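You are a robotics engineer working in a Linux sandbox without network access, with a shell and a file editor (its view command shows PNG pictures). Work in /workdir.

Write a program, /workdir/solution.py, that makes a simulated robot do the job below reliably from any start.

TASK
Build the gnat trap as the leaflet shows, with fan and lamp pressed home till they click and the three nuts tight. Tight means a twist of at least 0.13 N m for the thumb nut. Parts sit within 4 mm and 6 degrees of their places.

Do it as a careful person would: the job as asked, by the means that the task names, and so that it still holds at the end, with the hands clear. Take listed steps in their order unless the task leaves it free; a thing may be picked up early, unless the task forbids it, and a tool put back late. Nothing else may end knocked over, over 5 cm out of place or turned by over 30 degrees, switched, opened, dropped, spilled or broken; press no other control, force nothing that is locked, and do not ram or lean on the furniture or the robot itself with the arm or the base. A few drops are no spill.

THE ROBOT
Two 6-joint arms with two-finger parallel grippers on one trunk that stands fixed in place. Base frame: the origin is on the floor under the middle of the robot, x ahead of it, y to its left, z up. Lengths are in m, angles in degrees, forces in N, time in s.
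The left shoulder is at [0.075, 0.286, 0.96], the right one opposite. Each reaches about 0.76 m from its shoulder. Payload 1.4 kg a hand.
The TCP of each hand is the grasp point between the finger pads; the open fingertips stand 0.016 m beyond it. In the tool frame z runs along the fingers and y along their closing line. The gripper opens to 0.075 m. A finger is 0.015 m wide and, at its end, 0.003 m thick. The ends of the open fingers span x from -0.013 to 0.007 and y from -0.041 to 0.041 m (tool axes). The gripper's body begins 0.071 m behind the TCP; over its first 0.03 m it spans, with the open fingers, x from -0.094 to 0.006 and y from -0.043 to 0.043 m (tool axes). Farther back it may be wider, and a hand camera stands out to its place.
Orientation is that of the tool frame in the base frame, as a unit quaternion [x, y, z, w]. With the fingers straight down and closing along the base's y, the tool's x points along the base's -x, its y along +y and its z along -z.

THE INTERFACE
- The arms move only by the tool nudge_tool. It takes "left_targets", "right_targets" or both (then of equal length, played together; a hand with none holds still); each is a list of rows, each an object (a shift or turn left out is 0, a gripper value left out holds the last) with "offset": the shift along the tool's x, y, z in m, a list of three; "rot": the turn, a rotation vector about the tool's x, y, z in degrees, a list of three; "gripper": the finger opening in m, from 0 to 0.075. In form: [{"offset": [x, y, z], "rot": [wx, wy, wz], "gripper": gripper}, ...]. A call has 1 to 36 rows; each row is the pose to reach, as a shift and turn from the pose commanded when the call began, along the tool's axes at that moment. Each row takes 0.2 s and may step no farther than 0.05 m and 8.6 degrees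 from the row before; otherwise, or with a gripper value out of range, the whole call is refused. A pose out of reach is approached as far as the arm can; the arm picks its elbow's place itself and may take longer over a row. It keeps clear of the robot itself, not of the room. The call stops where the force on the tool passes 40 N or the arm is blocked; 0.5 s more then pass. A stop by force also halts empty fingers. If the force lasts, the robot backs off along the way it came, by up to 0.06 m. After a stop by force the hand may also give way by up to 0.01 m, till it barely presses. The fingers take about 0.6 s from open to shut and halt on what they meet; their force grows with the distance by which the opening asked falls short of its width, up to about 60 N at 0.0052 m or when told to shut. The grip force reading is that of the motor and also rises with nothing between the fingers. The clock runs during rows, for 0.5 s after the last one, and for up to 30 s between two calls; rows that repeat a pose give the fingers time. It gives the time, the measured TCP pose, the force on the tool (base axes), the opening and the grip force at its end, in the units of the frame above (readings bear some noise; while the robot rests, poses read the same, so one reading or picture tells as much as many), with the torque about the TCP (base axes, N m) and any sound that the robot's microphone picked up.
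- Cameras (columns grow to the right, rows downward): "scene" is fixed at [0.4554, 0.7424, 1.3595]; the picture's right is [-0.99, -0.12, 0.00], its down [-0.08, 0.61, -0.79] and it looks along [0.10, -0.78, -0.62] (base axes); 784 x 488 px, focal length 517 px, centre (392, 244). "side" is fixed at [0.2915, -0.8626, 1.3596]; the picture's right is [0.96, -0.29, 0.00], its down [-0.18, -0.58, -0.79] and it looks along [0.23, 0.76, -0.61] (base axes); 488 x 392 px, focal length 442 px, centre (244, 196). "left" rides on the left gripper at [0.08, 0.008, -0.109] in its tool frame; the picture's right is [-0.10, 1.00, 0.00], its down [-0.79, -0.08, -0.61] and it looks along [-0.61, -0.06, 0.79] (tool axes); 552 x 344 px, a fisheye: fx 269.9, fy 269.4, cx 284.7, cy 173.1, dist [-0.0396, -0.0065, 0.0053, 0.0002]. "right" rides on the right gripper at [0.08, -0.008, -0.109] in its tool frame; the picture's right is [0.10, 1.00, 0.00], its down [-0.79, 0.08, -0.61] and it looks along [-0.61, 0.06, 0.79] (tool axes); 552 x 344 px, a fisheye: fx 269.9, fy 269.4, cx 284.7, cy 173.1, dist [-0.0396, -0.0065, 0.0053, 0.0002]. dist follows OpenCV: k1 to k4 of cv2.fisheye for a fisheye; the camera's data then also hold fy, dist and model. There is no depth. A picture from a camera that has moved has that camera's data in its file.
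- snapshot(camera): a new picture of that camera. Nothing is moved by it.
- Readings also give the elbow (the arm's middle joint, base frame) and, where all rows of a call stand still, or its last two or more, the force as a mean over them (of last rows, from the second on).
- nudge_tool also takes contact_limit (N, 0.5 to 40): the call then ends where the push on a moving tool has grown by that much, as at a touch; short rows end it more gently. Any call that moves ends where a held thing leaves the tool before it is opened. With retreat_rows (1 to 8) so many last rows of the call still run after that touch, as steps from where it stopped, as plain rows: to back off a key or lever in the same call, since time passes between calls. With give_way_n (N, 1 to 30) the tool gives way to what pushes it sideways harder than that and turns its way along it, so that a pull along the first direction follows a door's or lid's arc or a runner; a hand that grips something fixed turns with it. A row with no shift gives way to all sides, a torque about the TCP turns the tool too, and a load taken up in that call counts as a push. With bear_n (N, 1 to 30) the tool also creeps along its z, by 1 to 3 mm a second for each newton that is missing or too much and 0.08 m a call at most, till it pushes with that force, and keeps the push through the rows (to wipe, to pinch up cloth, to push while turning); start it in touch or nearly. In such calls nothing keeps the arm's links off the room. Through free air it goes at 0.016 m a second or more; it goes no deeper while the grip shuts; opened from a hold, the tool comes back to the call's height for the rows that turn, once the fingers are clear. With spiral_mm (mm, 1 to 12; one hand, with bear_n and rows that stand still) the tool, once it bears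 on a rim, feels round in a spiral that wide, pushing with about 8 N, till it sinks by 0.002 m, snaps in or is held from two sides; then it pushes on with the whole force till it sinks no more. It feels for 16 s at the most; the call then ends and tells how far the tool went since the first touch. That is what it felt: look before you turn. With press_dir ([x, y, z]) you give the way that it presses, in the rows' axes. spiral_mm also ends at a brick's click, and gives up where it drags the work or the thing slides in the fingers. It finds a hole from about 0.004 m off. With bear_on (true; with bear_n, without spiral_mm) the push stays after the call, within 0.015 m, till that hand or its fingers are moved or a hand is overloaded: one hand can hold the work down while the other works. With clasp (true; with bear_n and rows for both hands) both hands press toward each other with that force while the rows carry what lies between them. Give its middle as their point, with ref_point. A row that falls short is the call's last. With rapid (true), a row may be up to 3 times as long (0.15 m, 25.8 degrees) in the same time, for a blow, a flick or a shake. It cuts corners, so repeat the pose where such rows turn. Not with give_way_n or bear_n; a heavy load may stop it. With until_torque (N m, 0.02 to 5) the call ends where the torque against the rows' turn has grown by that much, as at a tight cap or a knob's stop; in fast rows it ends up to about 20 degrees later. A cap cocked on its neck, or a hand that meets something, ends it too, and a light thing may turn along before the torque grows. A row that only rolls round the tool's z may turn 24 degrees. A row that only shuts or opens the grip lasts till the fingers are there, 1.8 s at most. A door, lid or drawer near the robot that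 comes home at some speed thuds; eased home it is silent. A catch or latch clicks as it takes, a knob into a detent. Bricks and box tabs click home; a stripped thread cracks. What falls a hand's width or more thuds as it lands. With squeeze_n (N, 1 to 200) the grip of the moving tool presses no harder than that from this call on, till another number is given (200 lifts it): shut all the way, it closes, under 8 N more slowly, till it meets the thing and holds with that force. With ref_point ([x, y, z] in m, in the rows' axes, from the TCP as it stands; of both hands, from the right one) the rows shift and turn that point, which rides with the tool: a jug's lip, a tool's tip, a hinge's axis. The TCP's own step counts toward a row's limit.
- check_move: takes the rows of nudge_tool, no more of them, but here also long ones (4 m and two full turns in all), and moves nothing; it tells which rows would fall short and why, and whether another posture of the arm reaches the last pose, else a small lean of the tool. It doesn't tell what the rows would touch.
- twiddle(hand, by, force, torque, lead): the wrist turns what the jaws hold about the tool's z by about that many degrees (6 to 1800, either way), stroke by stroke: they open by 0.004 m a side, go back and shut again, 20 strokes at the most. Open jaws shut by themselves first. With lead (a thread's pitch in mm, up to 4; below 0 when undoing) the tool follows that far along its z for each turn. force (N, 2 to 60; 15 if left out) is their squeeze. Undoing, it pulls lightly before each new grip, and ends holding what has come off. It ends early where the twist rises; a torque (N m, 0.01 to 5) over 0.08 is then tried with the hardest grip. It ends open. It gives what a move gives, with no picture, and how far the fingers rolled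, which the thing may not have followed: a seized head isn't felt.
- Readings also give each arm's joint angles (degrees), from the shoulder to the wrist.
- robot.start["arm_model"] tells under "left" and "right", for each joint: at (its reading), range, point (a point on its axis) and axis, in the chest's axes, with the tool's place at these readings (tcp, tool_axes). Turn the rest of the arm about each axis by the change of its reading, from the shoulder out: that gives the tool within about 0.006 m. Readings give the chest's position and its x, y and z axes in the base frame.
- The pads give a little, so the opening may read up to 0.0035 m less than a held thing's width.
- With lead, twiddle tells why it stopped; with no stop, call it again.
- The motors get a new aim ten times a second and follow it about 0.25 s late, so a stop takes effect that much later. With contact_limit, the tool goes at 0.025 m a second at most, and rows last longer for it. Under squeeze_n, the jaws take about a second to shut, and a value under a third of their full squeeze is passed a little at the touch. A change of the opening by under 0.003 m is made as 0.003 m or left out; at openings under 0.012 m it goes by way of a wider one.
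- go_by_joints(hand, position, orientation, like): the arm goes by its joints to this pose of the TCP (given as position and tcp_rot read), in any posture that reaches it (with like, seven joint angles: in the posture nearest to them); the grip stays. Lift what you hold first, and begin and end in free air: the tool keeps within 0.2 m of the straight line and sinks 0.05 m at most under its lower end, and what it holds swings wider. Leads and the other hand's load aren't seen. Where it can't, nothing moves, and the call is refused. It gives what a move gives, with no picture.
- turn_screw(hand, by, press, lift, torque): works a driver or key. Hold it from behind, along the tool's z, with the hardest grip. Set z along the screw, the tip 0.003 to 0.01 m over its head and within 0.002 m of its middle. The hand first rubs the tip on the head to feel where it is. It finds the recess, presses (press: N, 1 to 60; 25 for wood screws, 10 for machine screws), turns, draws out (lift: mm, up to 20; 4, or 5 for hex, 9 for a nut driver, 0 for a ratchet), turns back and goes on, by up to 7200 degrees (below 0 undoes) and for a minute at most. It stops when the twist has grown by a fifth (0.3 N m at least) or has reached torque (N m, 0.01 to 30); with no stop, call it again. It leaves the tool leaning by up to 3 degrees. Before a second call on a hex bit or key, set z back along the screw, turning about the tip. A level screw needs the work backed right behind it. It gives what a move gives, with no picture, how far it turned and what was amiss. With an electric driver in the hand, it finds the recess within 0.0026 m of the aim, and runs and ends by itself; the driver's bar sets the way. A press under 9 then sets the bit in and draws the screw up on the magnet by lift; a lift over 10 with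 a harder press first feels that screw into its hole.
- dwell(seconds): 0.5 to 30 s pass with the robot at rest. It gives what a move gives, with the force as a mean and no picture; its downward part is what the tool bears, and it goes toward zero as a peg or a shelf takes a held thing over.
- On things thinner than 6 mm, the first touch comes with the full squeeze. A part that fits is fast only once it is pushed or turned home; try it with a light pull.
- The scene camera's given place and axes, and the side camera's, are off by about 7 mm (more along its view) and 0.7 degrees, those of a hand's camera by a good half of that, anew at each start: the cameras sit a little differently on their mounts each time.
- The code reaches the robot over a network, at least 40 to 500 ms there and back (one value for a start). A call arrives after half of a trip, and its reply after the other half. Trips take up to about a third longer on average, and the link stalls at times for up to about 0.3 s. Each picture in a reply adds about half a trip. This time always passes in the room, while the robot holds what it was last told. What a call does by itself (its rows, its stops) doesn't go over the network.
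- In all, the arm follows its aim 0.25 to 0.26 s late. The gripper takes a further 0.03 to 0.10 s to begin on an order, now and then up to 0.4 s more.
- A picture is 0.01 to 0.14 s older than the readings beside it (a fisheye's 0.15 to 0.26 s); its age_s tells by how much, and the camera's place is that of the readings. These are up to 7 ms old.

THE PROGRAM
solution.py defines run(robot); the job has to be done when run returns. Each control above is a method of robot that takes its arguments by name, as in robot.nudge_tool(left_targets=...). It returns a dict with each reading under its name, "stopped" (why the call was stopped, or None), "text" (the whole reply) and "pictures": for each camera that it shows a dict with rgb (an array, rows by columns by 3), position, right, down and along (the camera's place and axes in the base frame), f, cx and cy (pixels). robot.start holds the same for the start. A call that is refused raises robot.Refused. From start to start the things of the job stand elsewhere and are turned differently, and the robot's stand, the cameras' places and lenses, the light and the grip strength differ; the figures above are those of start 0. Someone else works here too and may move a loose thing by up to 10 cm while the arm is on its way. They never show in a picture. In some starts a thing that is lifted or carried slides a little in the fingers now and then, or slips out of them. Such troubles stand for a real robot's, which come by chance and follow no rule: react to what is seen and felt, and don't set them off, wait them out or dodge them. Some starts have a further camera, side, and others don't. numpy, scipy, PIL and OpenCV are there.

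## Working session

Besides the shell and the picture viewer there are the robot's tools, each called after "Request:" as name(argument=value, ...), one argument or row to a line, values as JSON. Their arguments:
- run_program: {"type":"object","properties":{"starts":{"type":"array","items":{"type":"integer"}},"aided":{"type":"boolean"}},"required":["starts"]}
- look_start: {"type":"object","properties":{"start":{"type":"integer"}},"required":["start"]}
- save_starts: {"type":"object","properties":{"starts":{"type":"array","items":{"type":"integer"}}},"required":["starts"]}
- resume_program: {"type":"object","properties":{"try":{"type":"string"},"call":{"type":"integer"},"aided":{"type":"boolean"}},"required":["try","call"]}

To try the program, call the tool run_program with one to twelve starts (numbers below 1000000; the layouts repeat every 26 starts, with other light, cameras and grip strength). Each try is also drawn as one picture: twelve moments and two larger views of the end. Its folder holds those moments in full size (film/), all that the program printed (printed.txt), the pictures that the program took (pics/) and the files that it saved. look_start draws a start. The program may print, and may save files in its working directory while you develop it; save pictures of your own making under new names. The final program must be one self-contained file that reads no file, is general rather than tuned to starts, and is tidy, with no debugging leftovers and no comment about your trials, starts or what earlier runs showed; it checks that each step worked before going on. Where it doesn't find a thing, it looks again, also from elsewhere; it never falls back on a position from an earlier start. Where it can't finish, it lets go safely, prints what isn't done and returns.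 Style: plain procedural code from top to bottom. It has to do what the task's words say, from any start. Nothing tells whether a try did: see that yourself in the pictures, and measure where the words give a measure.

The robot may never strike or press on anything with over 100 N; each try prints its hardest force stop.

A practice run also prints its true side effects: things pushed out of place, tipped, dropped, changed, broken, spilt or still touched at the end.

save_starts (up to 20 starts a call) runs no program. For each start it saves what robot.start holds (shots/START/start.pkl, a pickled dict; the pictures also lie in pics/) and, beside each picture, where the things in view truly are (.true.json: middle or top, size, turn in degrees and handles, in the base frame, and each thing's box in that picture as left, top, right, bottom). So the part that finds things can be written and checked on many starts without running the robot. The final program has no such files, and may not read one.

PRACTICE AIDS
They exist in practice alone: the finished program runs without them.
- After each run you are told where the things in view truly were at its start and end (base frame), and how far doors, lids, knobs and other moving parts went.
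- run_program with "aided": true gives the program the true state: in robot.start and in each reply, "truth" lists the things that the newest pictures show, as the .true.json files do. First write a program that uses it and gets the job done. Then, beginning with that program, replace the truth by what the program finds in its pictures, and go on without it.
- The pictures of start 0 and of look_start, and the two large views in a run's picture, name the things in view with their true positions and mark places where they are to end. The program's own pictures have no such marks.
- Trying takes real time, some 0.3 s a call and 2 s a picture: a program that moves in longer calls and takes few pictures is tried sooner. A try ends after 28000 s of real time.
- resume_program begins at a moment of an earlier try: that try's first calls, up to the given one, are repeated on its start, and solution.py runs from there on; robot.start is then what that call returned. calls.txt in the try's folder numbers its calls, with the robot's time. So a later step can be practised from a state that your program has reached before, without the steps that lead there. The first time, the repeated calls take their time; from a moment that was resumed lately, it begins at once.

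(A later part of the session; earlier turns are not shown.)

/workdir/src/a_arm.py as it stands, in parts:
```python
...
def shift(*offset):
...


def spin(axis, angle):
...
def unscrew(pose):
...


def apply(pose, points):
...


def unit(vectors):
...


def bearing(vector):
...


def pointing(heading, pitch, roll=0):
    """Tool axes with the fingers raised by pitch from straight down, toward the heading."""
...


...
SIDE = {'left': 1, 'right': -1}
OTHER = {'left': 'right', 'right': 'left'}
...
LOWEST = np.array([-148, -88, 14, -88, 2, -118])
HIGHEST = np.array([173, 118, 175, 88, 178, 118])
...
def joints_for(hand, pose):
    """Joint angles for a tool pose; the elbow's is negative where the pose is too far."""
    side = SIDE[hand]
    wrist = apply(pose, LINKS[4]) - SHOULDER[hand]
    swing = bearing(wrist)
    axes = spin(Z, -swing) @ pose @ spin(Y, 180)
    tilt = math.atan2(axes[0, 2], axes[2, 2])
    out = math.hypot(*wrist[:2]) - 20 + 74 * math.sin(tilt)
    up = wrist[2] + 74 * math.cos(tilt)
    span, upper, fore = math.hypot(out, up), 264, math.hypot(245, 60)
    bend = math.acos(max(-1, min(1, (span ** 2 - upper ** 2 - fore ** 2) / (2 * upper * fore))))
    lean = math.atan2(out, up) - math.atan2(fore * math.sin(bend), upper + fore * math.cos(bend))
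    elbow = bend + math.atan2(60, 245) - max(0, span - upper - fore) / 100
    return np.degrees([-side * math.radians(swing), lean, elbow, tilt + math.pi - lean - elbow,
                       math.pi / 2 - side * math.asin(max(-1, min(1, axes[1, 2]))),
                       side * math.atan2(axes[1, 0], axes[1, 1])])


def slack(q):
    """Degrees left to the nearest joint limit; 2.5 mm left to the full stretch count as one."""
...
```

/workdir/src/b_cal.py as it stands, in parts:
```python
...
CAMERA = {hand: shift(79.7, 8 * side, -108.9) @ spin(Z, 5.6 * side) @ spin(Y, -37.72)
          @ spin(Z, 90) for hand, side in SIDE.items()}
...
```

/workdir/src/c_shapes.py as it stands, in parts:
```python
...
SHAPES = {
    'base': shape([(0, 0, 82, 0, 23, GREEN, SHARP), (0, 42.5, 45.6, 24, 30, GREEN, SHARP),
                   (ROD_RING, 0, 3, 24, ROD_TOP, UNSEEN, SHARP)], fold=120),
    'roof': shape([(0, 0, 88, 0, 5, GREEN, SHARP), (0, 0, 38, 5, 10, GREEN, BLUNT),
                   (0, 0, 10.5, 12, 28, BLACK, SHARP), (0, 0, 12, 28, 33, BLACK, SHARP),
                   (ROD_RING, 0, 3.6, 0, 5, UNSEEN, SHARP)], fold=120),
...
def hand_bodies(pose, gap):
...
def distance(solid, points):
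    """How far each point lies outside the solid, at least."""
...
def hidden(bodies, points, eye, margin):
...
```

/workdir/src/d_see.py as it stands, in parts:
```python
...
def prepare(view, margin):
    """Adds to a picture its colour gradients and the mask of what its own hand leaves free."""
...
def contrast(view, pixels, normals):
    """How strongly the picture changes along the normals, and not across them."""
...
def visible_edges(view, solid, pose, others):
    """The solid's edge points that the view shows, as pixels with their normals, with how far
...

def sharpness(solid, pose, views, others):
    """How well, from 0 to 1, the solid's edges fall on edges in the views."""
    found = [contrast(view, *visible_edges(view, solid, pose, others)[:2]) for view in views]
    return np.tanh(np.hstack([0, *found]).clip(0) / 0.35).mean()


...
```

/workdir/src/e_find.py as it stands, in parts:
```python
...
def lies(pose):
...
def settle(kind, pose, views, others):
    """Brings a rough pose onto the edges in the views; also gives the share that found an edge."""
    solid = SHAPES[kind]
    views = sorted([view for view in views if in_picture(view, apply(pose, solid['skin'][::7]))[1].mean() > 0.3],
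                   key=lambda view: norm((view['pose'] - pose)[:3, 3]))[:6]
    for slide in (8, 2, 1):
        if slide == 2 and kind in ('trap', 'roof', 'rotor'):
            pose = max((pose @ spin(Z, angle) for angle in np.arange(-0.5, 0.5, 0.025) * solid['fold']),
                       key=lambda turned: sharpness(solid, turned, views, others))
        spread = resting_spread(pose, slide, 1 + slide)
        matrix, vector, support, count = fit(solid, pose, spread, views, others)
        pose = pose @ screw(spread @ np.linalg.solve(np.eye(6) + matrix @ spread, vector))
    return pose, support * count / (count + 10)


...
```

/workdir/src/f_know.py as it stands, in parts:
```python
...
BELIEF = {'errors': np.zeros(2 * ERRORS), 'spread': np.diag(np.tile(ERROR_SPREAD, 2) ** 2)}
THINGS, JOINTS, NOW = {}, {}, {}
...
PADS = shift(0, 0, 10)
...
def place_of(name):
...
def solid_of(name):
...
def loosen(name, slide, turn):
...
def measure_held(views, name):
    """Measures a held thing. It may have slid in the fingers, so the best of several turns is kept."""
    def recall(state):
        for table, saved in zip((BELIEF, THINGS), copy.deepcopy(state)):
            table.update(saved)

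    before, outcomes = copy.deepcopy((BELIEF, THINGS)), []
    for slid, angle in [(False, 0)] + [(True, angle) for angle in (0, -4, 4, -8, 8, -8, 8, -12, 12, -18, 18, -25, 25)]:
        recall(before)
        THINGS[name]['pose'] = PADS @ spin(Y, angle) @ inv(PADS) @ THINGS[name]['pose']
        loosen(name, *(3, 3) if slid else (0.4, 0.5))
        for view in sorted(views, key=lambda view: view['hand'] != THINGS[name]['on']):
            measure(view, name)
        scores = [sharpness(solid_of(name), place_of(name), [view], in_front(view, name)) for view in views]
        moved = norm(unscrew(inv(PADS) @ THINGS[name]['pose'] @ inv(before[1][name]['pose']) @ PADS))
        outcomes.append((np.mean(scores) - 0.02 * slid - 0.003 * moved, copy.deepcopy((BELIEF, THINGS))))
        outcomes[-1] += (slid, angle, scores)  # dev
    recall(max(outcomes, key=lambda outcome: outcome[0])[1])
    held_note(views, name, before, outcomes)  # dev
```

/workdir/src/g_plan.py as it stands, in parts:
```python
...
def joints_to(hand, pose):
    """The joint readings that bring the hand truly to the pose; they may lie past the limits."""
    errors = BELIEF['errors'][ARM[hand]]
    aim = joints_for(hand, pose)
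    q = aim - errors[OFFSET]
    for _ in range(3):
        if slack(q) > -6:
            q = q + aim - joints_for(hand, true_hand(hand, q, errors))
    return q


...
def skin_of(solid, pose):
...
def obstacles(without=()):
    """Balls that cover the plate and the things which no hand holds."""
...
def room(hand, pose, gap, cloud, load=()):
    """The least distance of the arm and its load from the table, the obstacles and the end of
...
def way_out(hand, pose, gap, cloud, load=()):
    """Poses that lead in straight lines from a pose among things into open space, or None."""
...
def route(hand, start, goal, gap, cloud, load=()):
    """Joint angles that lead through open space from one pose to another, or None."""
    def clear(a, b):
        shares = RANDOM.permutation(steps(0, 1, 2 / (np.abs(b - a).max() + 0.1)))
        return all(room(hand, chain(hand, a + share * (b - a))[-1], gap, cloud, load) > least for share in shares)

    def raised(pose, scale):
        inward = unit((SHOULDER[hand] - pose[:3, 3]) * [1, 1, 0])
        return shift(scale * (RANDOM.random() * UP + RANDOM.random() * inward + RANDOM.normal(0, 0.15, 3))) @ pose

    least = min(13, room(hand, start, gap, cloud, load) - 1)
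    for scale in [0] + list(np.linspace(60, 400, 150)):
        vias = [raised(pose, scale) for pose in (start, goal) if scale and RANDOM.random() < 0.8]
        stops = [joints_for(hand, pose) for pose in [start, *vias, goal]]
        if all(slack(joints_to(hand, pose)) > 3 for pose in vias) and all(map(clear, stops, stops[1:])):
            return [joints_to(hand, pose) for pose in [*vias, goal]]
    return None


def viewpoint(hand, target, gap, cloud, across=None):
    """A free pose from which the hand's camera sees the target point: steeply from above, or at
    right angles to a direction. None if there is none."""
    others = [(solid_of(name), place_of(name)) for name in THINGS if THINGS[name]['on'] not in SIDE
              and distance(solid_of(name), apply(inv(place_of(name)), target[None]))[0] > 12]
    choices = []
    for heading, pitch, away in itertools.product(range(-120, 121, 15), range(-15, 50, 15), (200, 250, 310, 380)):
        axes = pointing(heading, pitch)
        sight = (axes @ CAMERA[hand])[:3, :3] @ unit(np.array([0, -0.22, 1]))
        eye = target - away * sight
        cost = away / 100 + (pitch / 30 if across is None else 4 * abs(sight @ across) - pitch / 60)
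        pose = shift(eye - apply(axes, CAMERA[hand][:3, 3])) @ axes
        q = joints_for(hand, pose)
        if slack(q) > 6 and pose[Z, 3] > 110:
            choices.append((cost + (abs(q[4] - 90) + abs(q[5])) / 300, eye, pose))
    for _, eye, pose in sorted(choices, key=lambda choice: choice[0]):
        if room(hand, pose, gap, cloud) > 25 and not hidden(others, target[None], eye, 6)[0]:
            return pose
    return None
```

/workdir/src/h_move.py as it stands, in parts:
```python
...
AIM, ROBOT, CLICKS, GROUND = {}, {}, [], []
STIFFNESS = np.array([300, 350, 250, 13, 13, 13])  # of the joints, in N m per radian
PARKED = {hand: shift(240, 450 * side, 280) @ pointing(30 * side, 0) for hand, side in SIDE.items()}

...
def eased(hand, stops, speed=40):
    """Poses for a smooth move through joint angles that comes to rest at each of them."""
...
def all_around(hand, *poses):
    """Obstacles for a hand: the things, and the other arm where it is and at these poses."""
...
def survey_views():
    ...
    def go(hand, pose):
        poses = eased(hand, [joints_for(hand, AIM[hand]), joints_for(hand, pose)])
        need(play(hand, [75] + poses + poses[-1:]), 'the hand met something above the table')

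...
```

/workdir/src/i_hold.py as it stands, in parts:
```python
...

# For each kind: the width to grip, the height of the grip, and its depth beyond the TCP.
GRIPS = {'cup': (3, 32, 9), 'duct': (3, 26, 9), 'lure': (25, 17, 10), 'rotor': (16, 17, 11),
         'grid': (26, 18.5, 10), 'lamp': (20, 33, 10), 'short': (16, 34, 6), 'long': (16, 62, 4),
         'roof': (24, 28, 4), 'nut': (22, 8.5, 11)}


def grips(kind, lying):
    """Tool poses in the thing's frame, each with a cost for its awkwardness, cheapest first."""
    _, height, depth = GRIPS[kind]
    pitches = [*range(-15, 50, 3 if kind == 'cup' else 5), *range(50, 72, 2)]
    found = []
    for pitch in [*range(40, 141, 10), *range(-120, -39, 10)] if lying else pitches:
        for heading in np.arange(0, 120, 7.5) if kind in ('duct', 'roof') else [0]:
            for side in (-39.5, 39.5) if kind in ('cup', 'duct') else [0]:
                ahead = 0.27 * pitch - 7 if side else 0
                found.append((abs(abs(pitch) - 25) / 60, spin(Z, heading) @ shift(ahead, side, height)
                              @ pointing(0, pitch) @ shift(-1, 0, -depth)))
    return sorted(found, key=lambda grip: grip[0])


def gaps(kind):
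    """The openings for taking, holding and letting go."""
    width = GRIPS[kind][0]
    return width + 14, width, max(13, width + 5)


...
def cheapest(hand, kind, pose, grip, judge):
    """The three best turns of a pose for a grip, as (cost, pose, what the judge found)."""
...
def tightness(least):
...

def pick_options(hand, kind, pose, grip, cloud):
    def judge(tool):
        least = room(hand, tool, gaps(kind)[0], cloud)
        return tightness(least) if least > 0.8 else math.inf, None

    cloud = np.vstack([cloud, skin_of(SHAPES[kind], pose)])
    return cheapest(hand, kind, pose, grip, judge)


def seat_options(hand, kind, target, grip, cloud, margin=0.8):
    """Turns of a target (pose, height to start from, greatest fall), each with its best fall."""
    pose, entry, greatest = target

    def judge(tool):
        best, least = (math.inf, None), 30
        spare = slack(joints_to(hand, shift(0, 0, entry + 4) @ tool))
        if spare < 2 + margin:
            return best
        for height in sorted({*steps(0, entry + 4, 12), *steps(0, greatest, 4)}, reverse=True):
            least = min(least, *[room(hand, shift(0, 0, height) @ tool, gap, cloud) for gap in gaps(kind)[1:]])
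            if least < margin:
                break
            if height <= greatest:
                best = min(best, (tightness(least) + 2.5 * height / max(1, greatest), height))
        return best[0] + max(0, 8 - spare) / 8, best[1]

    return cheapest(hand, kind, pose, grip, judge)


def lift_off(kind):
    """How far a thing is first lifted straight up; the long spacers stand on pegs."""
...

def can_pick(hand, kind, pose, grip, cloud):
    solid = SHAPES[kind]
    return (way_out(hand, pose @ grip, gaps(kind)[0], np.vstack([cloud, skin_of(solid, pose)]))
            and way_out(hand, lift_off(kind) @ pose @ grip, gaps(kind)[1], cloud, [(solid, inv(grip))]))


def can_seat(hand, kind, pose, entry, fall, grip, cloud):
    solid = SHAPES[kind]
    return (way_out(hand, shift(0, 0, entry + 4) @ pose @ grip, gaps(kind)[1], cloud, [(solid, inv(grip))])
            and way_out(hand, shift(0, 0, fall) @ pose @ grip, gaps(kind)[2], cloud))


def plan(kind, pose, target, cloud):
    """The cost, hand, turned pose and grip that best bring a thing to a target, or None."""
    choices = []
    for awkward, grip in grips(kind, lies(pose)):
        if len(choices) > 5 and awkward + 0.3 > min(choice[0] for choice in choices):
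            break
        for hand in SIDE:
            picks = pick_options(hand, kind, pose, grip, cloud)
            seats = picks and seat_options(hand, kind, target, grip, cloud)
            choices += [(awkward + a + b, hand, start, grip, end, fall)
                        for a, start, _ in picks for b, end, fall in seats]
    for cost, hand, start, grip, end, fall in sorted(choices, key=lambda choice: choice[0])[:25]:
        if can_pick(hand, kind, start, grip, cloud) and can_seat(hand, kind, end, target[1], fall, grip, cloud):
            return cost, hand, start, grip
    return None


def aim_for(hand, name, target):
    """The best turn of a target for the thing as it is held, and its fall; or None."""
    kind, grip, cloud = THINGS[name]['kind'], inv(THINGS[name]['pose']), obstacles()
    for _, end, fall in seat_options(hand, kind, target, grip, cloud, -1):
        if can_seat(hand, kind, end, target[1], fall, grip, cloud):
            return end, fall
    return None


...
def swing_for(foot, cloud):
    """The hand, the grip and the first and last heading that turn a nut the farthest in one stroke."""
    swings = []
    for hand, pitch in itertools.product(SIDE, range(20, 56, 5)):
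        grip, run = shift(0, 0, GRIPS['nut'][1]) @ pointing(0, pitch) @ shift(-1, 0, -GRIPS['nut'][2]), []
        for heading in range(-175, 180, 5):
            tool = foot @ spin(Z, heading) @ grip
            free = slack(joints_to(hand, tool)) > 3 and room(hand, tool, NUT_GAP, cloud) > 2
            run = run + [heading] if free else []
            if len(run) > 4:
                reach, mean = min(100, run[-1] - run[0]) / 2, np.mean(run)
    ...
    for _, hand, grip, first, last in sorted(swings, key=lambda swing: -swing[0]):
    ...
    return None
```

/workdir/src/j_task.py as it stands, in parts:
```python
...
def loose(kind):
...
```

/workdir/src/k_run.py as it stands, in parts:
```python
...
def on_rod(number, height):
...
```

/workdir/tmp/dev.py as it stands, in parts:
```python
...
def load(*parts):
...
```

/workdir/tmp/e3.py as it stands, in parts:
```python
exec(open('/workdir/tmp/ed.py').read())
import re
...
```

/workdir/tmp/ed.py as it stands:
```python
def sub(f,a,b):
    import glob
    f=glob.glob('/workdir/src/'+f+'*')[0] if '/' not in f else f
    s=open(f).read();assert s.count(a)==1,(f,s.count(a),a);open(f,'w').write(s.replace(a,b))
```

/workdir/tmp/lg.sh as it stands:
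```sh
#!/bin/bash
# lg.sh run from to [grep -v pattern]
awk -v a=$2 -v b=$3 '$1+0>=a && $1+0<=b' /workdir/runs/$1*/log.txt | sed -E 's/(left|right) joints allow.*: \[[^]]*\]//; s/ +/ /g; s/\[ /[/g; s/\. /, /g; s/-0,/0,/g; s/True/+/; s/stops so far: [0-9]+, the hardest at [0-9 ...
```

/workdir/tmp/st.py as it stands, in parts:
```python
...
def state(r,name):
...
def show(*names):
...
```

```bash
cd /workdir; W=190 tmp/lg.sh 027_start40 966 1000 'find'; cat > tmp/q1.py <<'E'
exec(open('/workdir/tmp/st.py').read())
print(state('027_start40',15)[0]);show()
seat=place_of('base')@on_rod(0,173)
for name in loose('nut'):
    p=plan('nut',place_of(name),(seat,5,0),obstacles([name]));print(name,p and p[:2])
    if not p: continue
    _,hand,start,grip=p
    (c,end,fall),*_=seat_options(hand,'nut',(seat,5,0),grip,obstacles([name]))
    tool=shift(0,0,5)@end@grip;print(tool[:3,3],bearing(tool[:3,2]),math.degrees(math.acos(-tool[2,2])))
    other=OTHER[hand];target=apply(end,[0,0,5])
    cloud=all_around(other,tool,*[end@spin(Z,t)@grip for t in range(0,-61,-5)])
    others = [(solid_of(name), place_of(name)) for name in THINGS if THINGS[name]['on'] not in SIDE and distance(solid_of(name), apply(inv(place_of(name)), target[None]))[0] > 12]
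    n=[0,0,0]
    for heading, pitch, away in itertools.product(range(-120, 121, 15), range(-15, 80, 15), (200, 250, 310, 380,450)):
        axes = pointing(heading, pitch)
        sight = (axes @ CAMERA[other])[:3, :3] @ unit(np.array([0, -0.22, 1]))
        eye = target - away * sight
        pose = shift(eye - apply(axes, CAMERA[other][:3, 3])) @ axes
        q = joints_for(other, pose)
        if slack(q)>6 and pose[Z,3]>110: print(heading,pitch,away,pose[:3,3],round(room(other,pose,75,cloud)),hidden(others,target[None],eye,6)[0])
    break
E
python3 tmp/q1.py
```

```text
 966 l 22 t2417 z280.7 F [1.2 0.7 1.1] T-0.03 gap74.8/0 
 966 == step 15 a nut real 4066 cpu 540
 966 plan nut 12 right 50 2.0
 967 r 2 t2427 z281.3 F [1.2 -0.4 1, ] T-0.04 gap35.9/0 
 968 r 18 t2431 z126.4 F [-2.2 -0.7 -0.7] T-0.01 gap35.9/0 
 969 see r969 nut12 + 0.84 49 [-0.4 -0.2 -0.1 0, 0, 0, ] chi 0
 970 r 14 t2436 z190.5 F [1.3 0.7 0.4] T0.01 gap35.9/0 
 971 see r971 nut12 None 0.00 0 [0, 0, 0, 0, 0, 0.] chi 0
 972 r 22 t2441 z24.0 F [-0.3 -0.8 1.2] T0.00 gap35.9/0 
 973 see r973 nut12 + 0.76 80 [-0.8 -0.1 -0.6 0, 0.1 0, ] chi 1
 974 r 2 t2443 z23.6 F [0.6 -0.9 1.7] T0.00 gap35.9/0 
 975 r 2 t2445 z23.9 F [0, 1.2 0, ] T0.02 gap20.7/28 30 
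 976 r 2 t2446 z28.9 F [-0.1 -0.4 -3.2] T-0.02 gap20.7/28 
 977 held nut12 [-0.2 0, 1.8 0.5 5.5 -0.6] 0.95 | still 0.95
 978 r 17 t2452 z188.1 F [0.9 1, -1.7] T-0.01 gap20.7/28 
 979 r 20 t2457 z234.3 F [-3.5 -1.4 -0.4] T0.02 gap20.7/28 
 980 held nut12 [-0.2 -0.1 0.6 0, 0.3 0.1] 0.97 | still 0.97
 980 see r980 base + 0.72 222 [-1.8 -0.8 -0.5 -0.1 0.1 0.1] chi 2
 981 see r981 base + 0.73 222 [-0.1 -0.2 0, 0, 0, 0.1] chi 1
 982 r 2 t2460 z225.8 F [4.3 2.3 -0.5] T-0.01 gap20.7/28 
 983 r 2 t2461 z222.9 F [-1.5 0, 0, ] T-0.01 gap20.7/28 
 984 see r984 base + 0.69 238 [0.5 0, 0, 0, 0, 0, ] chi 1
 984 held nut12 [-0.2 0, 0.3 0, 0.1 0, ] 0.98 | still 0.98
 984 miss [-1.4 1.2 17.5]
 985 r 4 t2464 z206.6 F [0.6 0, 1.1] T-0.01 gap20.7/28 
 986 see r986 base + 0.63 398 [-0.4 -0.4 -0.1 0, 0.1 0, ] chi 2
 986 held nut12 [-0.3 -0.1 0.3 0, 0, 0, ] 0.98 | still 0.98
 986 miss [0.7 0.2 1.3]
 987 r 2 t2466 z204.3 F [0.8 -0.2 0.6] T0.00 gap20.7/28 
 988 r 4 t2468 z201.7 F [-2.6 -0.7 0.9] T-0.02 gap20.6/28 
 988 down 0.0 [2.4 0.7 1.4] 0.9
 988 thread 40
 989 r 11 t2471 z199.7 F [-0.7 -0.6 -0.4] T-0.05 gap20.6/28 
 990 r 2 t2473 z199.0 F [-3, -2.9 -0.7] T-0.01 gap26.6/0 
 991 r 5 t2475 z232.0 F [3.5 1.7 0.4] T0.04 gap26.6/0 
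 992 see r992 base + 0.57 263 [0, 1, 0.1 0, 0, 0, ] chi 1
 992 see r992 nut12 + 0.85 72 [-0.2 -1.4 1.8 -0.1 9, 0, ] chi 22
 992 seen [+] [-0.2 -1.3 1.8 -0.1 9, 0, ]
 993 r 2 t2477 z242.3 F [-5.6 -2.9 -0.6] T0.02 gap26.6/0 
 994 r 27 t2483 z282.8 F [1, -0.3 0.8] T0.00 gap26.6/0 
 994 == step 16 a nut's tightening real 4164 cpu 552
 994 plan turn nut 12 right 55 60.0 -20.0
 995 r 2 t2484 z282.4 F [0, 0.9 -0.8] T0.01 gap29.6/0 
 996 l 2 t2486 z280.5 F [-1.2 -0.1 0.2] T-0.03 gap74.8/0 
 997 l 22 t2491 z288.3 F [-3.9 1.2 -1, ] T-0.02 gap74.8/0 
 998 r 25 t2497 z230.0 F [-7.9 -0.7 -2.4] T-0.04 gap29.6/0 
 999 r 5 t2499 z213.7 F [-7.9 -2.1 -0.6] T0.01 gap29.6/0 
a nut
leaflet None [752.8 -41.8   0. ] zz 0.87 b -0
roof base [627.4 -37.3 161.4] zz 1.00 b 70
duct base [627.3 -37.1  67.6] zz 1.00 b 70
rack None [ 433.9 -238.9   -0.6] zz 1.00 b 2
base None [627.5 -37.1  -0.6] zz 1.00 b -49
block None [384.  -30.3  -0.9] zz 1.00 b 0
grid duct [629.4 -38.1  95.2] zz 1.00 b -49
rotor duct [627.3 -37.1  79.6] zz 1.00 b -79
lamp grid [629.4 -38.  106.2] zz 1.00 b 55
lure cup [627.7 -36.6  27.6] zz 1.00 b 10
nut 10 None [ 470.  -373.1   -0.1] zz 1.00 b 0
nut 11 None [ 425.5 -489.3    0. ] zz 1.00 b 0
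nut 12 None [ 349.8 -138.     0.3] zz 1.00 b -0
long 13 base [564.7 -49.6  73.3] zz 1.00 b 27
long 14 base [669.6 -85.4  73.3] zz 1.00 b 19
long 15 base [648.1  23.4  73.4] zz 1.00 b -26
short 16 base [564.7 -49.5  23.3] zz 1.00 b 26
short 17 base [669.6 -85.3  23.3] zz 1.00 b 11
short 18 base [648.1  23.4  23.4] zz 1.00 b -26
cup base [627.6 -36.6  23.6] zz 1.00 b 2
nut 10 (np.float64(2.268468075997004), 'right')
[662.2 -88.  193.6] 18.70694323365288 50.043031923442065
-75 60 380 [613.9 152.4 223.6] 30 False
-75 60 450 [598.7 220.5 229.5] 30 False
-75 75 200 [651.5 -17.  190.7] -21 True
-75 75 250 [640.8  31.1 181.9] -1 True
-75 75 310 [628.   88.7 171.2] 18 True
-75 75 380 [613.  156.  158.8] 30 True
-75 75 450 [598.  223.2 146.4] 30 True
-60 45 380 [564.4 112.3 285.2] 28 False
-60 45 450 [534.  170.8 308.9] 30 False
-60 60 200 [637.3 -29.  208.6] -37 False
-60 60 250 [614.3  15.1 212.8] -21 False
-60 60 310 [586.6  68.1 217.8] -16 False
-60 60 380 [554.2 129.9 223.6] 30 False
-60 60 450 [521.9 191.7 229.5] 30 False
-60 75 200 [634.4 -24.  190.7] -26 False
-60 75 250 [611.6  19.7 181.9] -24 False
-60 75 310 [584.3  72.  171.2] -10 False
-60 75 380 [552.4 133.1 158.8] 30 False
-60 75 450 [520.5 194.2 146.4] 30 False
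-45 45 310 [561.2  29.8 261.6] -34 False
-45 45 380 [516.8  78.4 285.2] 6 False
-45 45 450 [472.3 127.  308.9] 30 False
-45 60 200 [623.8 -39.3 208.6] -44 False
-45 60 250 [590.1  -2.6 212.8] -31 False
-45 60 310 [549.6  41.4 217.8] -16 False
-45 60 380 [502.4  92.7 223.6] 30 False
-45 60 450 [455.2 144.1 229.5] 30 False
-45 75 200 [619.7 -35.1 190.7] -26 False
-45 75 250 [586.4   1.1 181.9] -25 False
-45 75 310 [546.4  44.6 171.2] -11 False
-45 75 380 [499.8  95.3 158.8] 30 False
-45 75 450 [453.2 146.1 146.4] 30 False
-30 45 310 [535.1  -2.2 261.6] -44 False
-30 45 380 [479.6  33.3 285.2] -10 False
-30 45 450 [424.   68.7 308.9] 21 False
-30 60 200 [613.4 -52.7 208.6] -47 False
-30 60 250 [571.4 -26.  212.8] -38 False
-30 60 310 [520.9   6.  217.8] -16 False
-30 60 380 [462.   43.4 223.6] 30 False
-30 60 450 [403.1  80.8 229.5] 30 False
-30 75 200 [608.3 -49.8 190.7] -26 False
-30 75 250 [566.8 -23.4 181.9] -25 False
-30 75 310 [517.    8.3 171.2] -11 False
-30 75 380 [458.8  45.2 158.8] 30 False
-30 75 450 [400.7  82.2 146.4] 30 False
-15 45 310 [518.1 -39.8 261.6] -54 False
-15 45 380 [455.3 -19.9 285.2] -33 False
-15 45 450 [392.5  -0.1 308.9] -18 False
-15 60 200 [606.9 -68.3 208.6] -71 False
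-15 60 250 [559.3 -53.4 212.8] -39 False
-15 60 310 [502.3 -35.6 217.8] -16 False
-15 60 380 [435.7 -14.7 223.6] -11 False
-15 60 450 [369.1   6.2 229.5] 20 False
-15 75 200 [601.2 -66.8 190.7] -26 True
-15 75 250 [554.2 -52.1 181.9] -25 True
-15 75 310 [497.9 -34.4 171.2] -11 True
-15 75 380 [432.2 -13.7 158.8] 30 True
-15 75 450 [366.4   6.9 146.4] 30 True
0 45 380 [445.7 -77.6 285.2] -81 False
0 45 450 [379.8 -74.7 308.9] -50 False
0 60 250 [554.8 -83.  212.8] -79 False
0 60 310 [495.  -80.5 217.8] -63 False
0 60 380 [425.4 -77.6 223.6] -44 False
0 60 450 [355.7 -74.7 229.5] -22 False
0 75 200 [598.7 -85.1 190.7] -30 False
0 75 250 [549.5 -83.  181.9] -25 False
0 75 310 [490.5 -80.5 171.2] -11 False
0 75 380 [421.7 -77.6 158.8] -16 False
0 75 450 [352.9 -74.7 146.4] -1 False
15 75 250 [ 553.  -114.2  181.9] -23 False
15 75 310 [ 495.3 -127.   171.2] -36 False
15 75 380 [ 428.1 -142.   158.8] -54 False
15 75 450 [ 360.9 -157.   146.4] -58 False
```

```bash
cd /workdir; for f in runs/02[1-7]*/log.txt; do awk -v f=$f '/ plan /{k=$3} k=="nut" && / down /{d=d" | "$0} k=="nut" && / seen /{print substr(f,6,11), d, $0; d=""}' $f; done | sed -E 's/ +/ /g; s/[0-9]+ (down 0.0|seen)//g'; echo; for k in short long lure cup duct rotor grid lamp roof; do echo -n "$k: "; cat runs/027*/log.txt | awk -v K=$k '/ plan /{k=$3} k==K && / seen /{print}' | sed -E 's/.*\] \[//; s/\]//' | awk '{a=sqrt($1^2+$2^2+$3^2); t=sqrt($4^2+$5^2); printf "%.1f/%.0f ", a, t}'; echo; done
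```

```text
026_start29 |  [ 1.9 -0.4 -0.2] 5.3  [True] [ 1.4 -0.9 0.3 -1. 0.5 -0. ]
026_start29 |  [0.8 0.1 0.2] 4.5  [True] [ 0.3 -2.6 0.6 -1.3 2.2 0. ]
026_start29 |  [-1. -1.4 -0.2] -0.2  [True] [-0.3 -1.9 0.5 -6.3 -6.6 -0. ]
027_start35 |  [ 0.4 -0.9 0.4] 6.3  [True] [-0.2 -0.4 0.3 -1.2 -1.7 0. ]
027_start35 |  [-0.2 -0. 0.6] 4.8  [True] [-0.2 0.6 0.7 -1.8 0.8 0. ]
027_start35 |  [-0. -1.5 -0.6] 4.7  [True] [-0.7 -0.9 0.3 -2.6 0.9 0. ]
027_start38 |  [0.7 0.2 0.5] 2.4  [True] [-0. -1.1 -0.2 -1.1 1.2 0. ]
027_start38 |  [-0.1 -0.4 0.5] 0.1  [True] [-0.2 -2.2 -0.1 -1.5 -0. 0. ]
027_start38 |  [ 1.1 0.5 -0.6] 4.5  [True] [ 1.8 0. -0.1 -2.7 0.1 0. ]
027_start39 |  [ 0.1 -0.2 1.1] 6.4  [] [ 0. 0. 0. -0. -0. 0.]
027_start39 |  [ 0.6 -0.4 -0.7] 5.0  [True] [ 0.3 -1. 0.2 -4. -0.1 -0. ]
027_start39 |  [-0.1 -0.6 -0.7] 3.9  [True] [ 0.5 -0.5 -0.1 -2.1 -0.9 0. ]
027_start40 |  [2.4 0.7 1.4] 0.9  [True] [-0.2 -1.3 1.8 -0.1 9. -0. ]
027_start41 |  [ 0.2 -0.4 0.4] 5.4  [True] [-1.3 0.8 1.3 -1.7 -0.7 -0. ]
027_start41 |  [0.4 0.2 0.3] 5.6  [True] [ 0.2 -0.4 0.8 -2.6 -0.6 0. ]
027_start41 |  [-1. -0.5 -1.1] 1.7  [True] [-1.3 -0.3 -0.1 -2.1 1.9 0. ]
027_start42 |  [ 1.6 -0.8 0. ] 2.5  [True] [ 0.5 -1.2 0.2 -2.4 1.3 0. ]
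027_start42 |  [ 0.3 -0.5 0.2] 4.4  [True] [ 1.6 -2.3 -0.1 -1.7 -1.3 0. ]
027_start42 |  [ 0.1 -0.3 0.5] 6.1  [True] [ 0.8 -0.3 0.9 -2.4 1.4 -0. ]

short: 1.4/3 0.7/3 0.9/1 3.3/1 2.1/1 0.8/1 1.1/2 0.1/2 1.1/1 0.6/1 1.3/1 0.6/2 0.6/1 0.4/0 1.7/2 0.7/1 0.5/1 1.5/0 1.6/2 1.5/1 1.8/1 1.3/1 0.1/1 1.2/1 3.8/1 0.7/0 0.3/2 1.1/0 1.5/3 3.0/1 1.3/0 1.5/2 2.5/1 
long: 0.4/0 1.3/0 1.3/1 1.1/1 1.9/1 0.7/1 2.7/0 0.4/0 1.5/0 0.6/0 0.4/1 0.7/1 3.1/1 1.0/1 0.9/1 0.6/0 0.5/1 1.1/1 0.6/0 2.2/2 1.0/0 
lure: 1.1/2 0.6/0 1.3/2 0.8/2 0.6/3 0.7/4 1.6/4 1.4/4 1.3/3 1.4/1 1.7/1 
cup: 1.4/1 1.3/0 1.3/1 2.1/0 3.3/1 0.7/2 1.0/1 1.8/1 3.5/0 0.1/2 0.9/1 1.6/1 
duct: 1.0/0 1.2/0 0.5/0 0.3/0 0.6/1 0.2/1 0.5/0 0.8/1 1.7/0 2.5/0 
rotor: 1.1/0 0.7/1 0.2/1 1.5/2 1.1/2 0.5/2 0.6/1 0.8/1 0.6/1 
grid: 0.2/0 0.3/0 0.9/0 0.5/0 0.5/1 1.8/1 0.7/0 0.3/0 
lamp: 0.8/1 0.8/1 2.2/1 0.0/0 1.1/1 0.3/0 0.0/0 
roof: 0.5/0 0.3/0 0.2/0 0.4/0 0.3/1 0.1/0 
```

```bash
cd /workdir; cat > tmp/e.py <<'E'
exec(open('/workdir/tmp/ed.py').read())
sub('a_','''    elbow = bend + math.atan2(60, 245) - max(0, span - upper - fore) / 100
    return np.degrees([-side * math.radians(swing), lean, elbow, tilt + math.pi - lean - elbow,
''','''    elbow, beyond = bend + math.atan2(60, 245), max(0, span - upper - fore) / 100
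    return np.degrees([-side * math.radians(swing), lean, elbow - beyond, tilt + math.pi - lean - elbow,
''')
sub('a_',"the elbow's is negative where the pose is too far","the elbow's lies under its limit where the pose is too far")
sub('g_',"        if slack(q) > -6:\n","        if slack(q) > -6 and q[2] > LOWEST[2]:\n")
sub('g_',"RANDOM.normal(0, 0.15, 3)","RANDOM.normal(0, 0.25, 3)")
sub('g_',"np.linspace(60, 400, 150)","np.linspace(60, 450, 300)")
sub('g_',"range(-15, 50, 15), (200, 250, 310, 380)):","range(-15, 61, 15), (200, 250, 310, 380, 450)):")
sub('g_',"4 * abs(sight @ across) - pitch / 60)","4 * abs(sight @ across) + abs(pitch - 45) / 60)")
sub('h_',"pointing(30 * side, 0)","pointing(30 * side, 15)")
sub('h_',"poses = eased(hand, [joints_for(hand, AIM[hand]), joints_for(hand, pose)])","poses = eased(hand, [joints_for(hand, AIM[hand]), joints_for(hand, pose).clip(LOWEST + 4, HIGHEST - 4)])")
sub('e_',"kind in ('trap', 'roof', 'rotor'):","kind in ('trap', 'roof', 'duct', 'rotor'):")
sub('d_','''def sharpness(solid, pose, views, others):
    """How well, from 0 to 1, the solid's edges fall on edges in the views."""
    found = [contrast(view, *visible_edges(view, solid, pose, others)[:2]) for view in views]
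    return np.tanh(np.hstack([0, *found]).clip(0) / 0.35).mean()
''','''def sharpness(solid, pose, views, others):
    """How well, from 0 to 1, the solid's edges fall on edges in the views; near a half where few show."""
    found = np.hstack([[], *[contrast(view, *visible_edges(view, solid, pose, others)[:2]) for view in views]])
    return 0.5 + (np.tanh(found.clip(0) / 0.35) - 0.5).sum() / max(25, len(found))
''')
sub('f_','''    before, outcomes = copy.deepcopy((BELIEF, THINGS)), []
    for slid, angle in [(False, 0)] + [(True, angle) for angle in (0, -4, 4, -8, 8, -8, 8, -12, 12, -18, 18, -25, 25)]:
        recall(before)
        THINGS[name]['pose'] = PADS @ spin(Y, angle) @ inv(PADS) @ THINGS[name]['pose']
        loosen(name, *(3, 3) if slid else (0.4, 0.5))
''','''    before, held, outcomes = copy.deepcopy((BELIEF, THINGS)), THINGS[name]['pose'], []
    guesses = [PADS @ spin(Y, angle) @ inv(PADS) @ held for angle in (0, -4, 4, -8, 8, -12, 12, -18, 18, -25, 25)]
    guesses += [held @ spin(Z, angle) for angle in (-4, 4, -8, 8) if solid_of(name)['fold'] == 120]
    for slid, guess in [(False, held)] + [(True, guess) for guess in guesses]:
        recall(before)
        THINGS[name]['pose'] = guess
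        loosen(name, *(3, 3) if slid else (0.4, 0.5))
''')
sub('f_','''        moved = norm(unscrew(inv(PADS) @ THINGS[name]['pose'] @ inv(before[1][name]['pose']) @ PADS))
        outcomes.append((np.mean(scores) - 0.02 * slid - 0.003 * moved, copy.deepcopy((BELIEF, THINGS))))
        outcomes[-1] += (slid, angle, scores)  # dev
''','''        moved = norm(unscrew(inv(PADS) @ THINGS[name]['pose'] @ inv(held) @ PADS))
        outcomes.append((sum(scores) - 0.15 * slid / len(views) ** 2 - 0.005 * moved, copy.deepcopy((BELIEF, THINGS))))
        outcomes[-1] += (slid, 0, scores)  # dev
''')
E
python3 tmp/e.py; ls runs/027_start39/pics | wc -l; ls runs/027_start39/pics | sed -n '10,16p'; grep -c snapshot runs/027_start39/calls.txt; head -5 runs/027_start39/calls.txt; W=200 tmp/lg.sh 027_start39 215 330 'see |find| [lr] [0-9]+ t' | head -60
```

```text
780
006_left.png
008_left.json
008_left.png
011_left.json
011_left.png
013_left.json
013_left.png
386
1 5.4 s nudge_tool
2 8.8 s nudge_tool
3 11.1 s nudge_tool
4 11.4 s snapshot
5 15.1 s nudge_tool
 215 seen [+] [0, -0.1 0, 0.5 -0.6 0, ]
 217 == step 5 the duct real 1721 cpu 313
 217 plan duct right 25 1.1
 228 held duct [-1.8 -0.3 -2.8 -0.9 -0.3 -0.7] 0.8 | still 0.8
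 230 lag [4.6 -0.6 -1, -0.1 0.2 -0.1]
 231 held duct [0.2 0, -0.2 0.1 0.2 0.1] 0.68 | still 0.68
 238 held duct [-0.1 0.1 0.1 0.1 -0.1 0, ] 0.72 0.66 | still 0.72 0.66
 238 miss [-1.9 -0.3 12.4]
 241 held duct [0, 0, 0, 0, 0.1 0, ] 0.69 0.67 | still 0.69 0.67
 241 miss [0.1 0.2 0.6]
 243 down 98 [1.7 0.4 8.3] 12.2
 246 held duct SLID [0.3 0.1 1.3 -1, 1.1 -0.1] 0.73 0.67 | still 0.7 0.65
 246 miss [-1.1 0.1 0.9]
 248 down 98 [1.6 0.9 7.8] 13.5
 251 held duct [-0.2 0, 0.5 -0.2 0.6 -0.1] 0.69 0.65 | still 0.69 0.65
 251 miss [0.7 1.9 -0.3]
 254 held duct [0.1 0, 0.2 -0.1 0.3 -0.1] 0.69 0.66 | still 0.69 0.66
 254 miss [-0.5 0.3 -1.8]
 256 down 98 [1.3 0.3 6.9] 10.8
 259 held duct [0.1 0, 0, -0.1 0.8 0.1] 0.72 0.63 | still 0.72 0.63
 259 miss [-0.1 -1.6 1.3]
 261 down 98 [0.9 0.3 7.4] 11.7
 264 held duct [0.2 0.1 0.2 0, 0.7 0, ] 0.7 0.66 | still 0.7 0.66
 264 miss [1, 0, 2.7]
 266 down 98 [1.8 0.3 7.5] 8.3
 269 held duct SLID [0.4 0.4 0.5 -0.1 1.2 0.6] 0.74 0.67 | still 0.71 0.65
 269 miss [-1.9 1, 1.8]
 272 held duct [-0.1 0, 0.2 0, -0.3 -0.1] 0.73 0.66 | still 0.73 0.66
 272 miss [-0.3 0.6 -1.5]
 274 down 98 [2.9 0.8 6.8] 11.2
 277 held duct [-0.1 0.1 0, -0.1 0.7 0, ] 0.72 0.7 | still 0.72 0.7
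 277 miss [1.5 -1.5 -0.3]
 280 held duct [0.2 0, 0.1 0, 0.2 0, ] 0.72 0.7 | still 0.72 0.7
 284 held duct [0.1 0, 0.3 0.1 0.1 -0.1] 0.66 | still 0.66
 291 held duct [0, 0, 0.1 0.1 -0.1 -0.1] 0.76 0.68 | still 0.76 0.68
 291 miss [0.8 0.1 13.1]
 294 held duct [-0.1 0, 0.1 0.1 0, -0.1] 0.72 0.67 | still 0.72 0.67
 294 miss [1.9 -0.7 2.1]
 296 down 98 [2.5 0.6 6.8] 11.7
 299 held duct [0, 0, -0.4 -0.1 0.9 0.1] 0.72 0.71 | still 0.72 0.71
 299 miss [-2.6 -2.1 -0.3]
 302 held duct [0.1 0, 0.2 -0.1 0.2 0, ] 0.7 0.68 | still 0.7 0.68
 302 miss [-0.2 -1.3 -1, ]
 304 down 98 [4.8 1.8 6.9] 10.5
 307 held duct SLID [1.1 -1, -1.4 0.4 1.7 0.7] 0.78 0.66 | still 0.74 0.65
 307 miss [0.3 -1.6 2.2]
 309 down 98 [5.2 2, 7.9] 7.5
 312 held duct [0, 0, 0.1 0, 1.2 -0.1] 0.7 0.67 | still 0.7 0.67
 312 miss [-0.7 2.8 -0.4]
 315 held duct [0.2 0.1 0.2 0, 0.2 0, ] 0.69 0.67 | still 0.69 0.67
 315 miss [-0.6 0.8 -1.3]
 317 down 98 [3.8 2, 7.7] 8.2
 320 held duct [0.2 0, 0.1 0, 1.5 0.1] 0.72 0.66 | still 0.72 0.66
 324 held duct [0.3 0, 0.1 0.2 0.3 -0.1] 0.65 | still 0.65
 330 held duct [0.1 0, 0.3 0.1 0, -0.1] 0.75 0.67 | still 0.75 0.67
 330 miss [-0.2 -0.3 11, ]
```

```bash
cd /workdir; cat > tmp/q1.py <<'E'
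exec(open('/workdir/tmp/st.py').read())
import json
RUN='/workdir/runs/027_start39'
state('027_start39','5_217')
O,P=pickle.load(open(RUN+'/over.pkl','rb'));V,res=pickle.load(open(RUN+'/cal40.pkl','rb'))
lens={v['hand']:v for v in V}
for e in O:
    if e[2]=='duct' and e[0] in (222,223,224,225,228,231,237,238,240,241,253,254):
        n,hand,name,_,vp,pose,hp,gap=e[:8]
        v=dict(lens[hand],rgb=cv2.imdecode(P[n],1)[...,::-1].copy(),pose=vp,own=hand_bodies(hp,gap)[:3]);prepare(v,2)
        print(n,hand,np.array([sharpness(SHAPES['duct'],pose@spin(Z,a),[v],[]) for a in range(-12,13,2)])*100)
E
python3 tmp/q1.py; python3 tmp/ov.py 027_start39 240:2 241:1.5
```

```text
222 right [67.7 67.9 69.5 72.6 70.4 71.6 79.7 74.6 71.  75.  70.7 64.9 66.1]
224 right [57.7 57.8 59.3 65.2 65.6 67.2 78.3 69.6 65.  66.9 62.1 59.8 59.9]
228 right [62.1 62.1 62.4 65.4 64.7 68.  79.  70.3 63.  64.7 61.6 57.3 58.7]
231 right [67.2 63.6 70.4 77.4 68.3 63.2 67.8 62.3 63.7 65.5 62.8 61.5 60.7]
237 left [73.2 68.2 72.2 77.6 71.9 67.1 69.6 67.2 66.3 64.7 65.4 64.2 64.3]
238 right [68.2 65.6 71.4 79.3 69.2 65.2 66.4 63.9 65.8 65.  64.3 63.6 61.7]
240 left [71.  72.4 76.7 75.5 72.8 69.5 66.4 64.5 64.8 63.9 63.1 61.4 60.5]
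241 right [67.6 65.7 71.3 77.2 67.2 62.8 66.7 62.7 61.3 64.8 62.9 62.6 60.3]
253 left [75.2 75.3 77.9 83.8 78.5 72.2 67.3 67.5 66.2 66.8 64.5 67.7 66.5]
254 right [67.4 66.4 67.1 75.7 66.6 60.6 65.8 63.  60.4 60.6 62.9 61.5 58.6]
```

View /workdir/tmp/a.png

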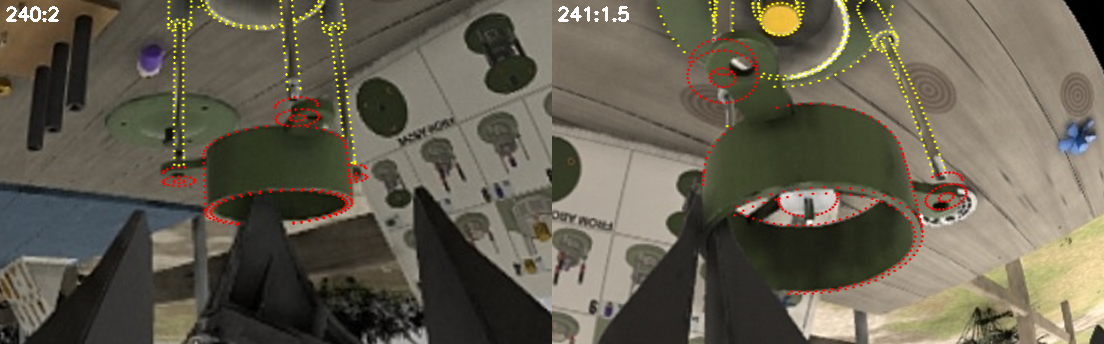

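```bash
cd /workdir; cat > tmp/e.py <<'E'
exec(open('/workdir/tmp/ed.py').read())
sub('f_',"for angle in (-4, 4, -8, 8) if solid_of(name)['fold'] == 120]","for angle in (-3, 3, -6, 6, -9, 9, -12, 12) if solid_of(name)['fold'] == 120]")
# ---- grips and planning
sub('i_','''# For each kind: the width to grip, the height of the grip, and its depth beyond the TCP.
GRIPS = {'cup': (3, 32, 9), 'duct': (3, 26, 9), 'lure': (25, 17, 10), 'rotor': (16, 17, 11),
         'grid': (26, 18.5, 10), 'lamp': (20, 33, 10), 'short': (16, 34, 6), 'long': (16, 62, 4),
         'roof': (24, 28, 4), 'nut': (22, 8.5, 11)}
''','''# For each kind: the width to grip, the grip's depth beyond the TCP, and its heights, best first.
GRIPS = {'cup': (3, 9, 32), 'duct': (3, 9, 26), 'lure': (25, 10, 17), 'rotor': (16, 11, 17),
         'grid': (26, 10, 18.5), 'lamp': (20, 10, 33, 27), 'short': (16, 6, 34, 24), 'long': (16, 4, 62, 76),
         'roof': (24, 4, 28), 'nut': (22, 11, 8.5)}
''')
sub('i_','''    _, height, depth = GRIPS[kind]
''','''    _, depth, *heights = GRIPS[kind]
''')
sub('i_','''    for pitch in [*range(40, 141, 10), *range(-120, -39, 10)] if lying else pitches:
''','''    for pitch, height in itertools.product([*range(40, 141, 10), *range(-120, -39, 10)] if lying else pitches, heights):
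''')
sub('i_','''                found.append((abs(abs(pitch) - 25) / 60, spin(Z, heading) @ shift(ahead, side, height)
                              @ pointing(0, pitch) @ shift(-1, 0, -depth)))
''','''                found.append((abs(abs(pitch) - 25) / 60 + (height != heights[0]),
                              spin(Z, heading) @ shift(ahead, side, height) @ pointing(0, pitch) @ shift(-1, 0, -depth)))
''')
sub('i_','''    """The openings for taking, holding and letting go."""
    width = GRIPS[kind][0]
    return width + 14, width, max(13, width + 5)
''','''    """The openings for holding and for letting go."""
    return GRIPS[kind][0], max(13, GRIPS[kind][0] + 5)


def taking_gap(hand, kind, tool, cloud):
    """The opening for taking a thing, which is narrower in a tight spot, and the room that it leaves."""
    for gap in (GRIPS[kind][0] + 14, max(13, GRIPS[kind][0] + 8)):
        least = room(hand, tool, gap, cloud)
        if not -2.2 < least < 1:
            break
    return gap, least
''')
s=open('/workdir/src/i_hold.py').read()
a=s.index('def pick_options');b=s.index('def seat_options')
s=s[:a]+'''def ways_to_take(kind, pose, cloud):
    """Yields each grip's awkwardness with a hand, the grip and the best turns of the thing's pose."""
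    def judge(tool):
        least = taking_gap(hand, kind, tool, cloud)[1]
        return tightness(least) if least > 0.8 else math.inf, None

    cloud = np.vstack([cloud, skin_of(SHAPES[kind], pose)])
    for (awkward, grip), hand in itertools.product(grips(kind, lies(pose)), SIDE):
        turns = cheapest(hand, kind, pose, grip, judge)
        if turns:
            yield awkward, hand, grip, turns


'''+s[b:]
a=s.index('def can_pick');b=s.index('def aim_for')
s=s[:a]+'''def can_pick(hand, kind, pose, grip, cloud):
    solid = SHAPES[kind]
    around = np.vstack([cloud, skin_of(solid, pose)])
    return (way_out(hand, pose @ grip, taking_gap(hand, kind, pose @ grip, around)[0], around)
            and way_out(hand, lift_off(kind) @ pose @ grip, gaps(kind)[0], cloud, [(solid, inv(grip))]))


def can_seat(hand, kind, pose, entry, fall, grip, cloud):
    solid = SHAPES[kind]
    return (way_out(hand, shift(0, 0, entry + 4) @ pose @ grip, gaps(kind)[0], cloud, [(solid, inv(grip))])
            and way_out(hand, shift(0, 0, fall) @ pose @ grip, gaps(kind)[1], cloud))


def plan(kind, ways, target, cloud):
    """Of these ways to take a thing, the best to bring it to a target: (cost, hand, turned pose, grip) or None."""
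    choices = []
    for awkward, hand, grip, turns in ways:
        if len(choices) > 5 and awkward + 0.3 > min(choice[0] for choice in choices):
            break
        choices += [(awkward + a + b, hand, start, grip, end, fall)
                    for b, end, fall in seat_options(hand, kind, target, grip, cloud) for a, start, _ in turns]
    for cost, hand, start, grip, end, fall in sorted(choices, key=lambda choice: choice[0])[:40]:
        if can_pick(hand, kind, start, grip, cloud) and can_seat(hand, kind, end, target[1], fall, grip, cloud):
            return cost, hand, start, grip
    return None


'''+s[b:]
s=s.replace("for gap in gaps(kind)[1:]])","for gap in gaps(kind)])")
s=s.replace("shift(0, 0, GRIPS['nut'][1]) @ pointing(0, pitch) @ shift(-1, 0, -GRIPS['nut'][2])","shift(0, 0, GRIPS['nut'][2]) @ pointing(0, pitch) @ shift(-1, 0, -GRIPS['nut'][1])")
open('/workdir/src/i_hold.py','w').write(s)
E
python3 tmp/e.py; grep -n "gaps(\|GRIPS" src/*.py | grep -v "^src/i_"
```

```text
src/j_task.py:23:    return max(1.5, GRIPS[kind][0] - 5) < gap_of(hand) < GRIPS[kind][0] + 5
src/j_task.py:33:    fingers(hand, gaps(kind)[0])
src/j_task.py:68:    fingers(hand, gaps(THINGS[name]['kind'])[2])
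src/j_task.py:142:    fingers(hand, gaps(THINGS[name]['kind'])[2])
src/k_run.py:33:                fingers(hand, gaps(thing['kind'])[0])
```

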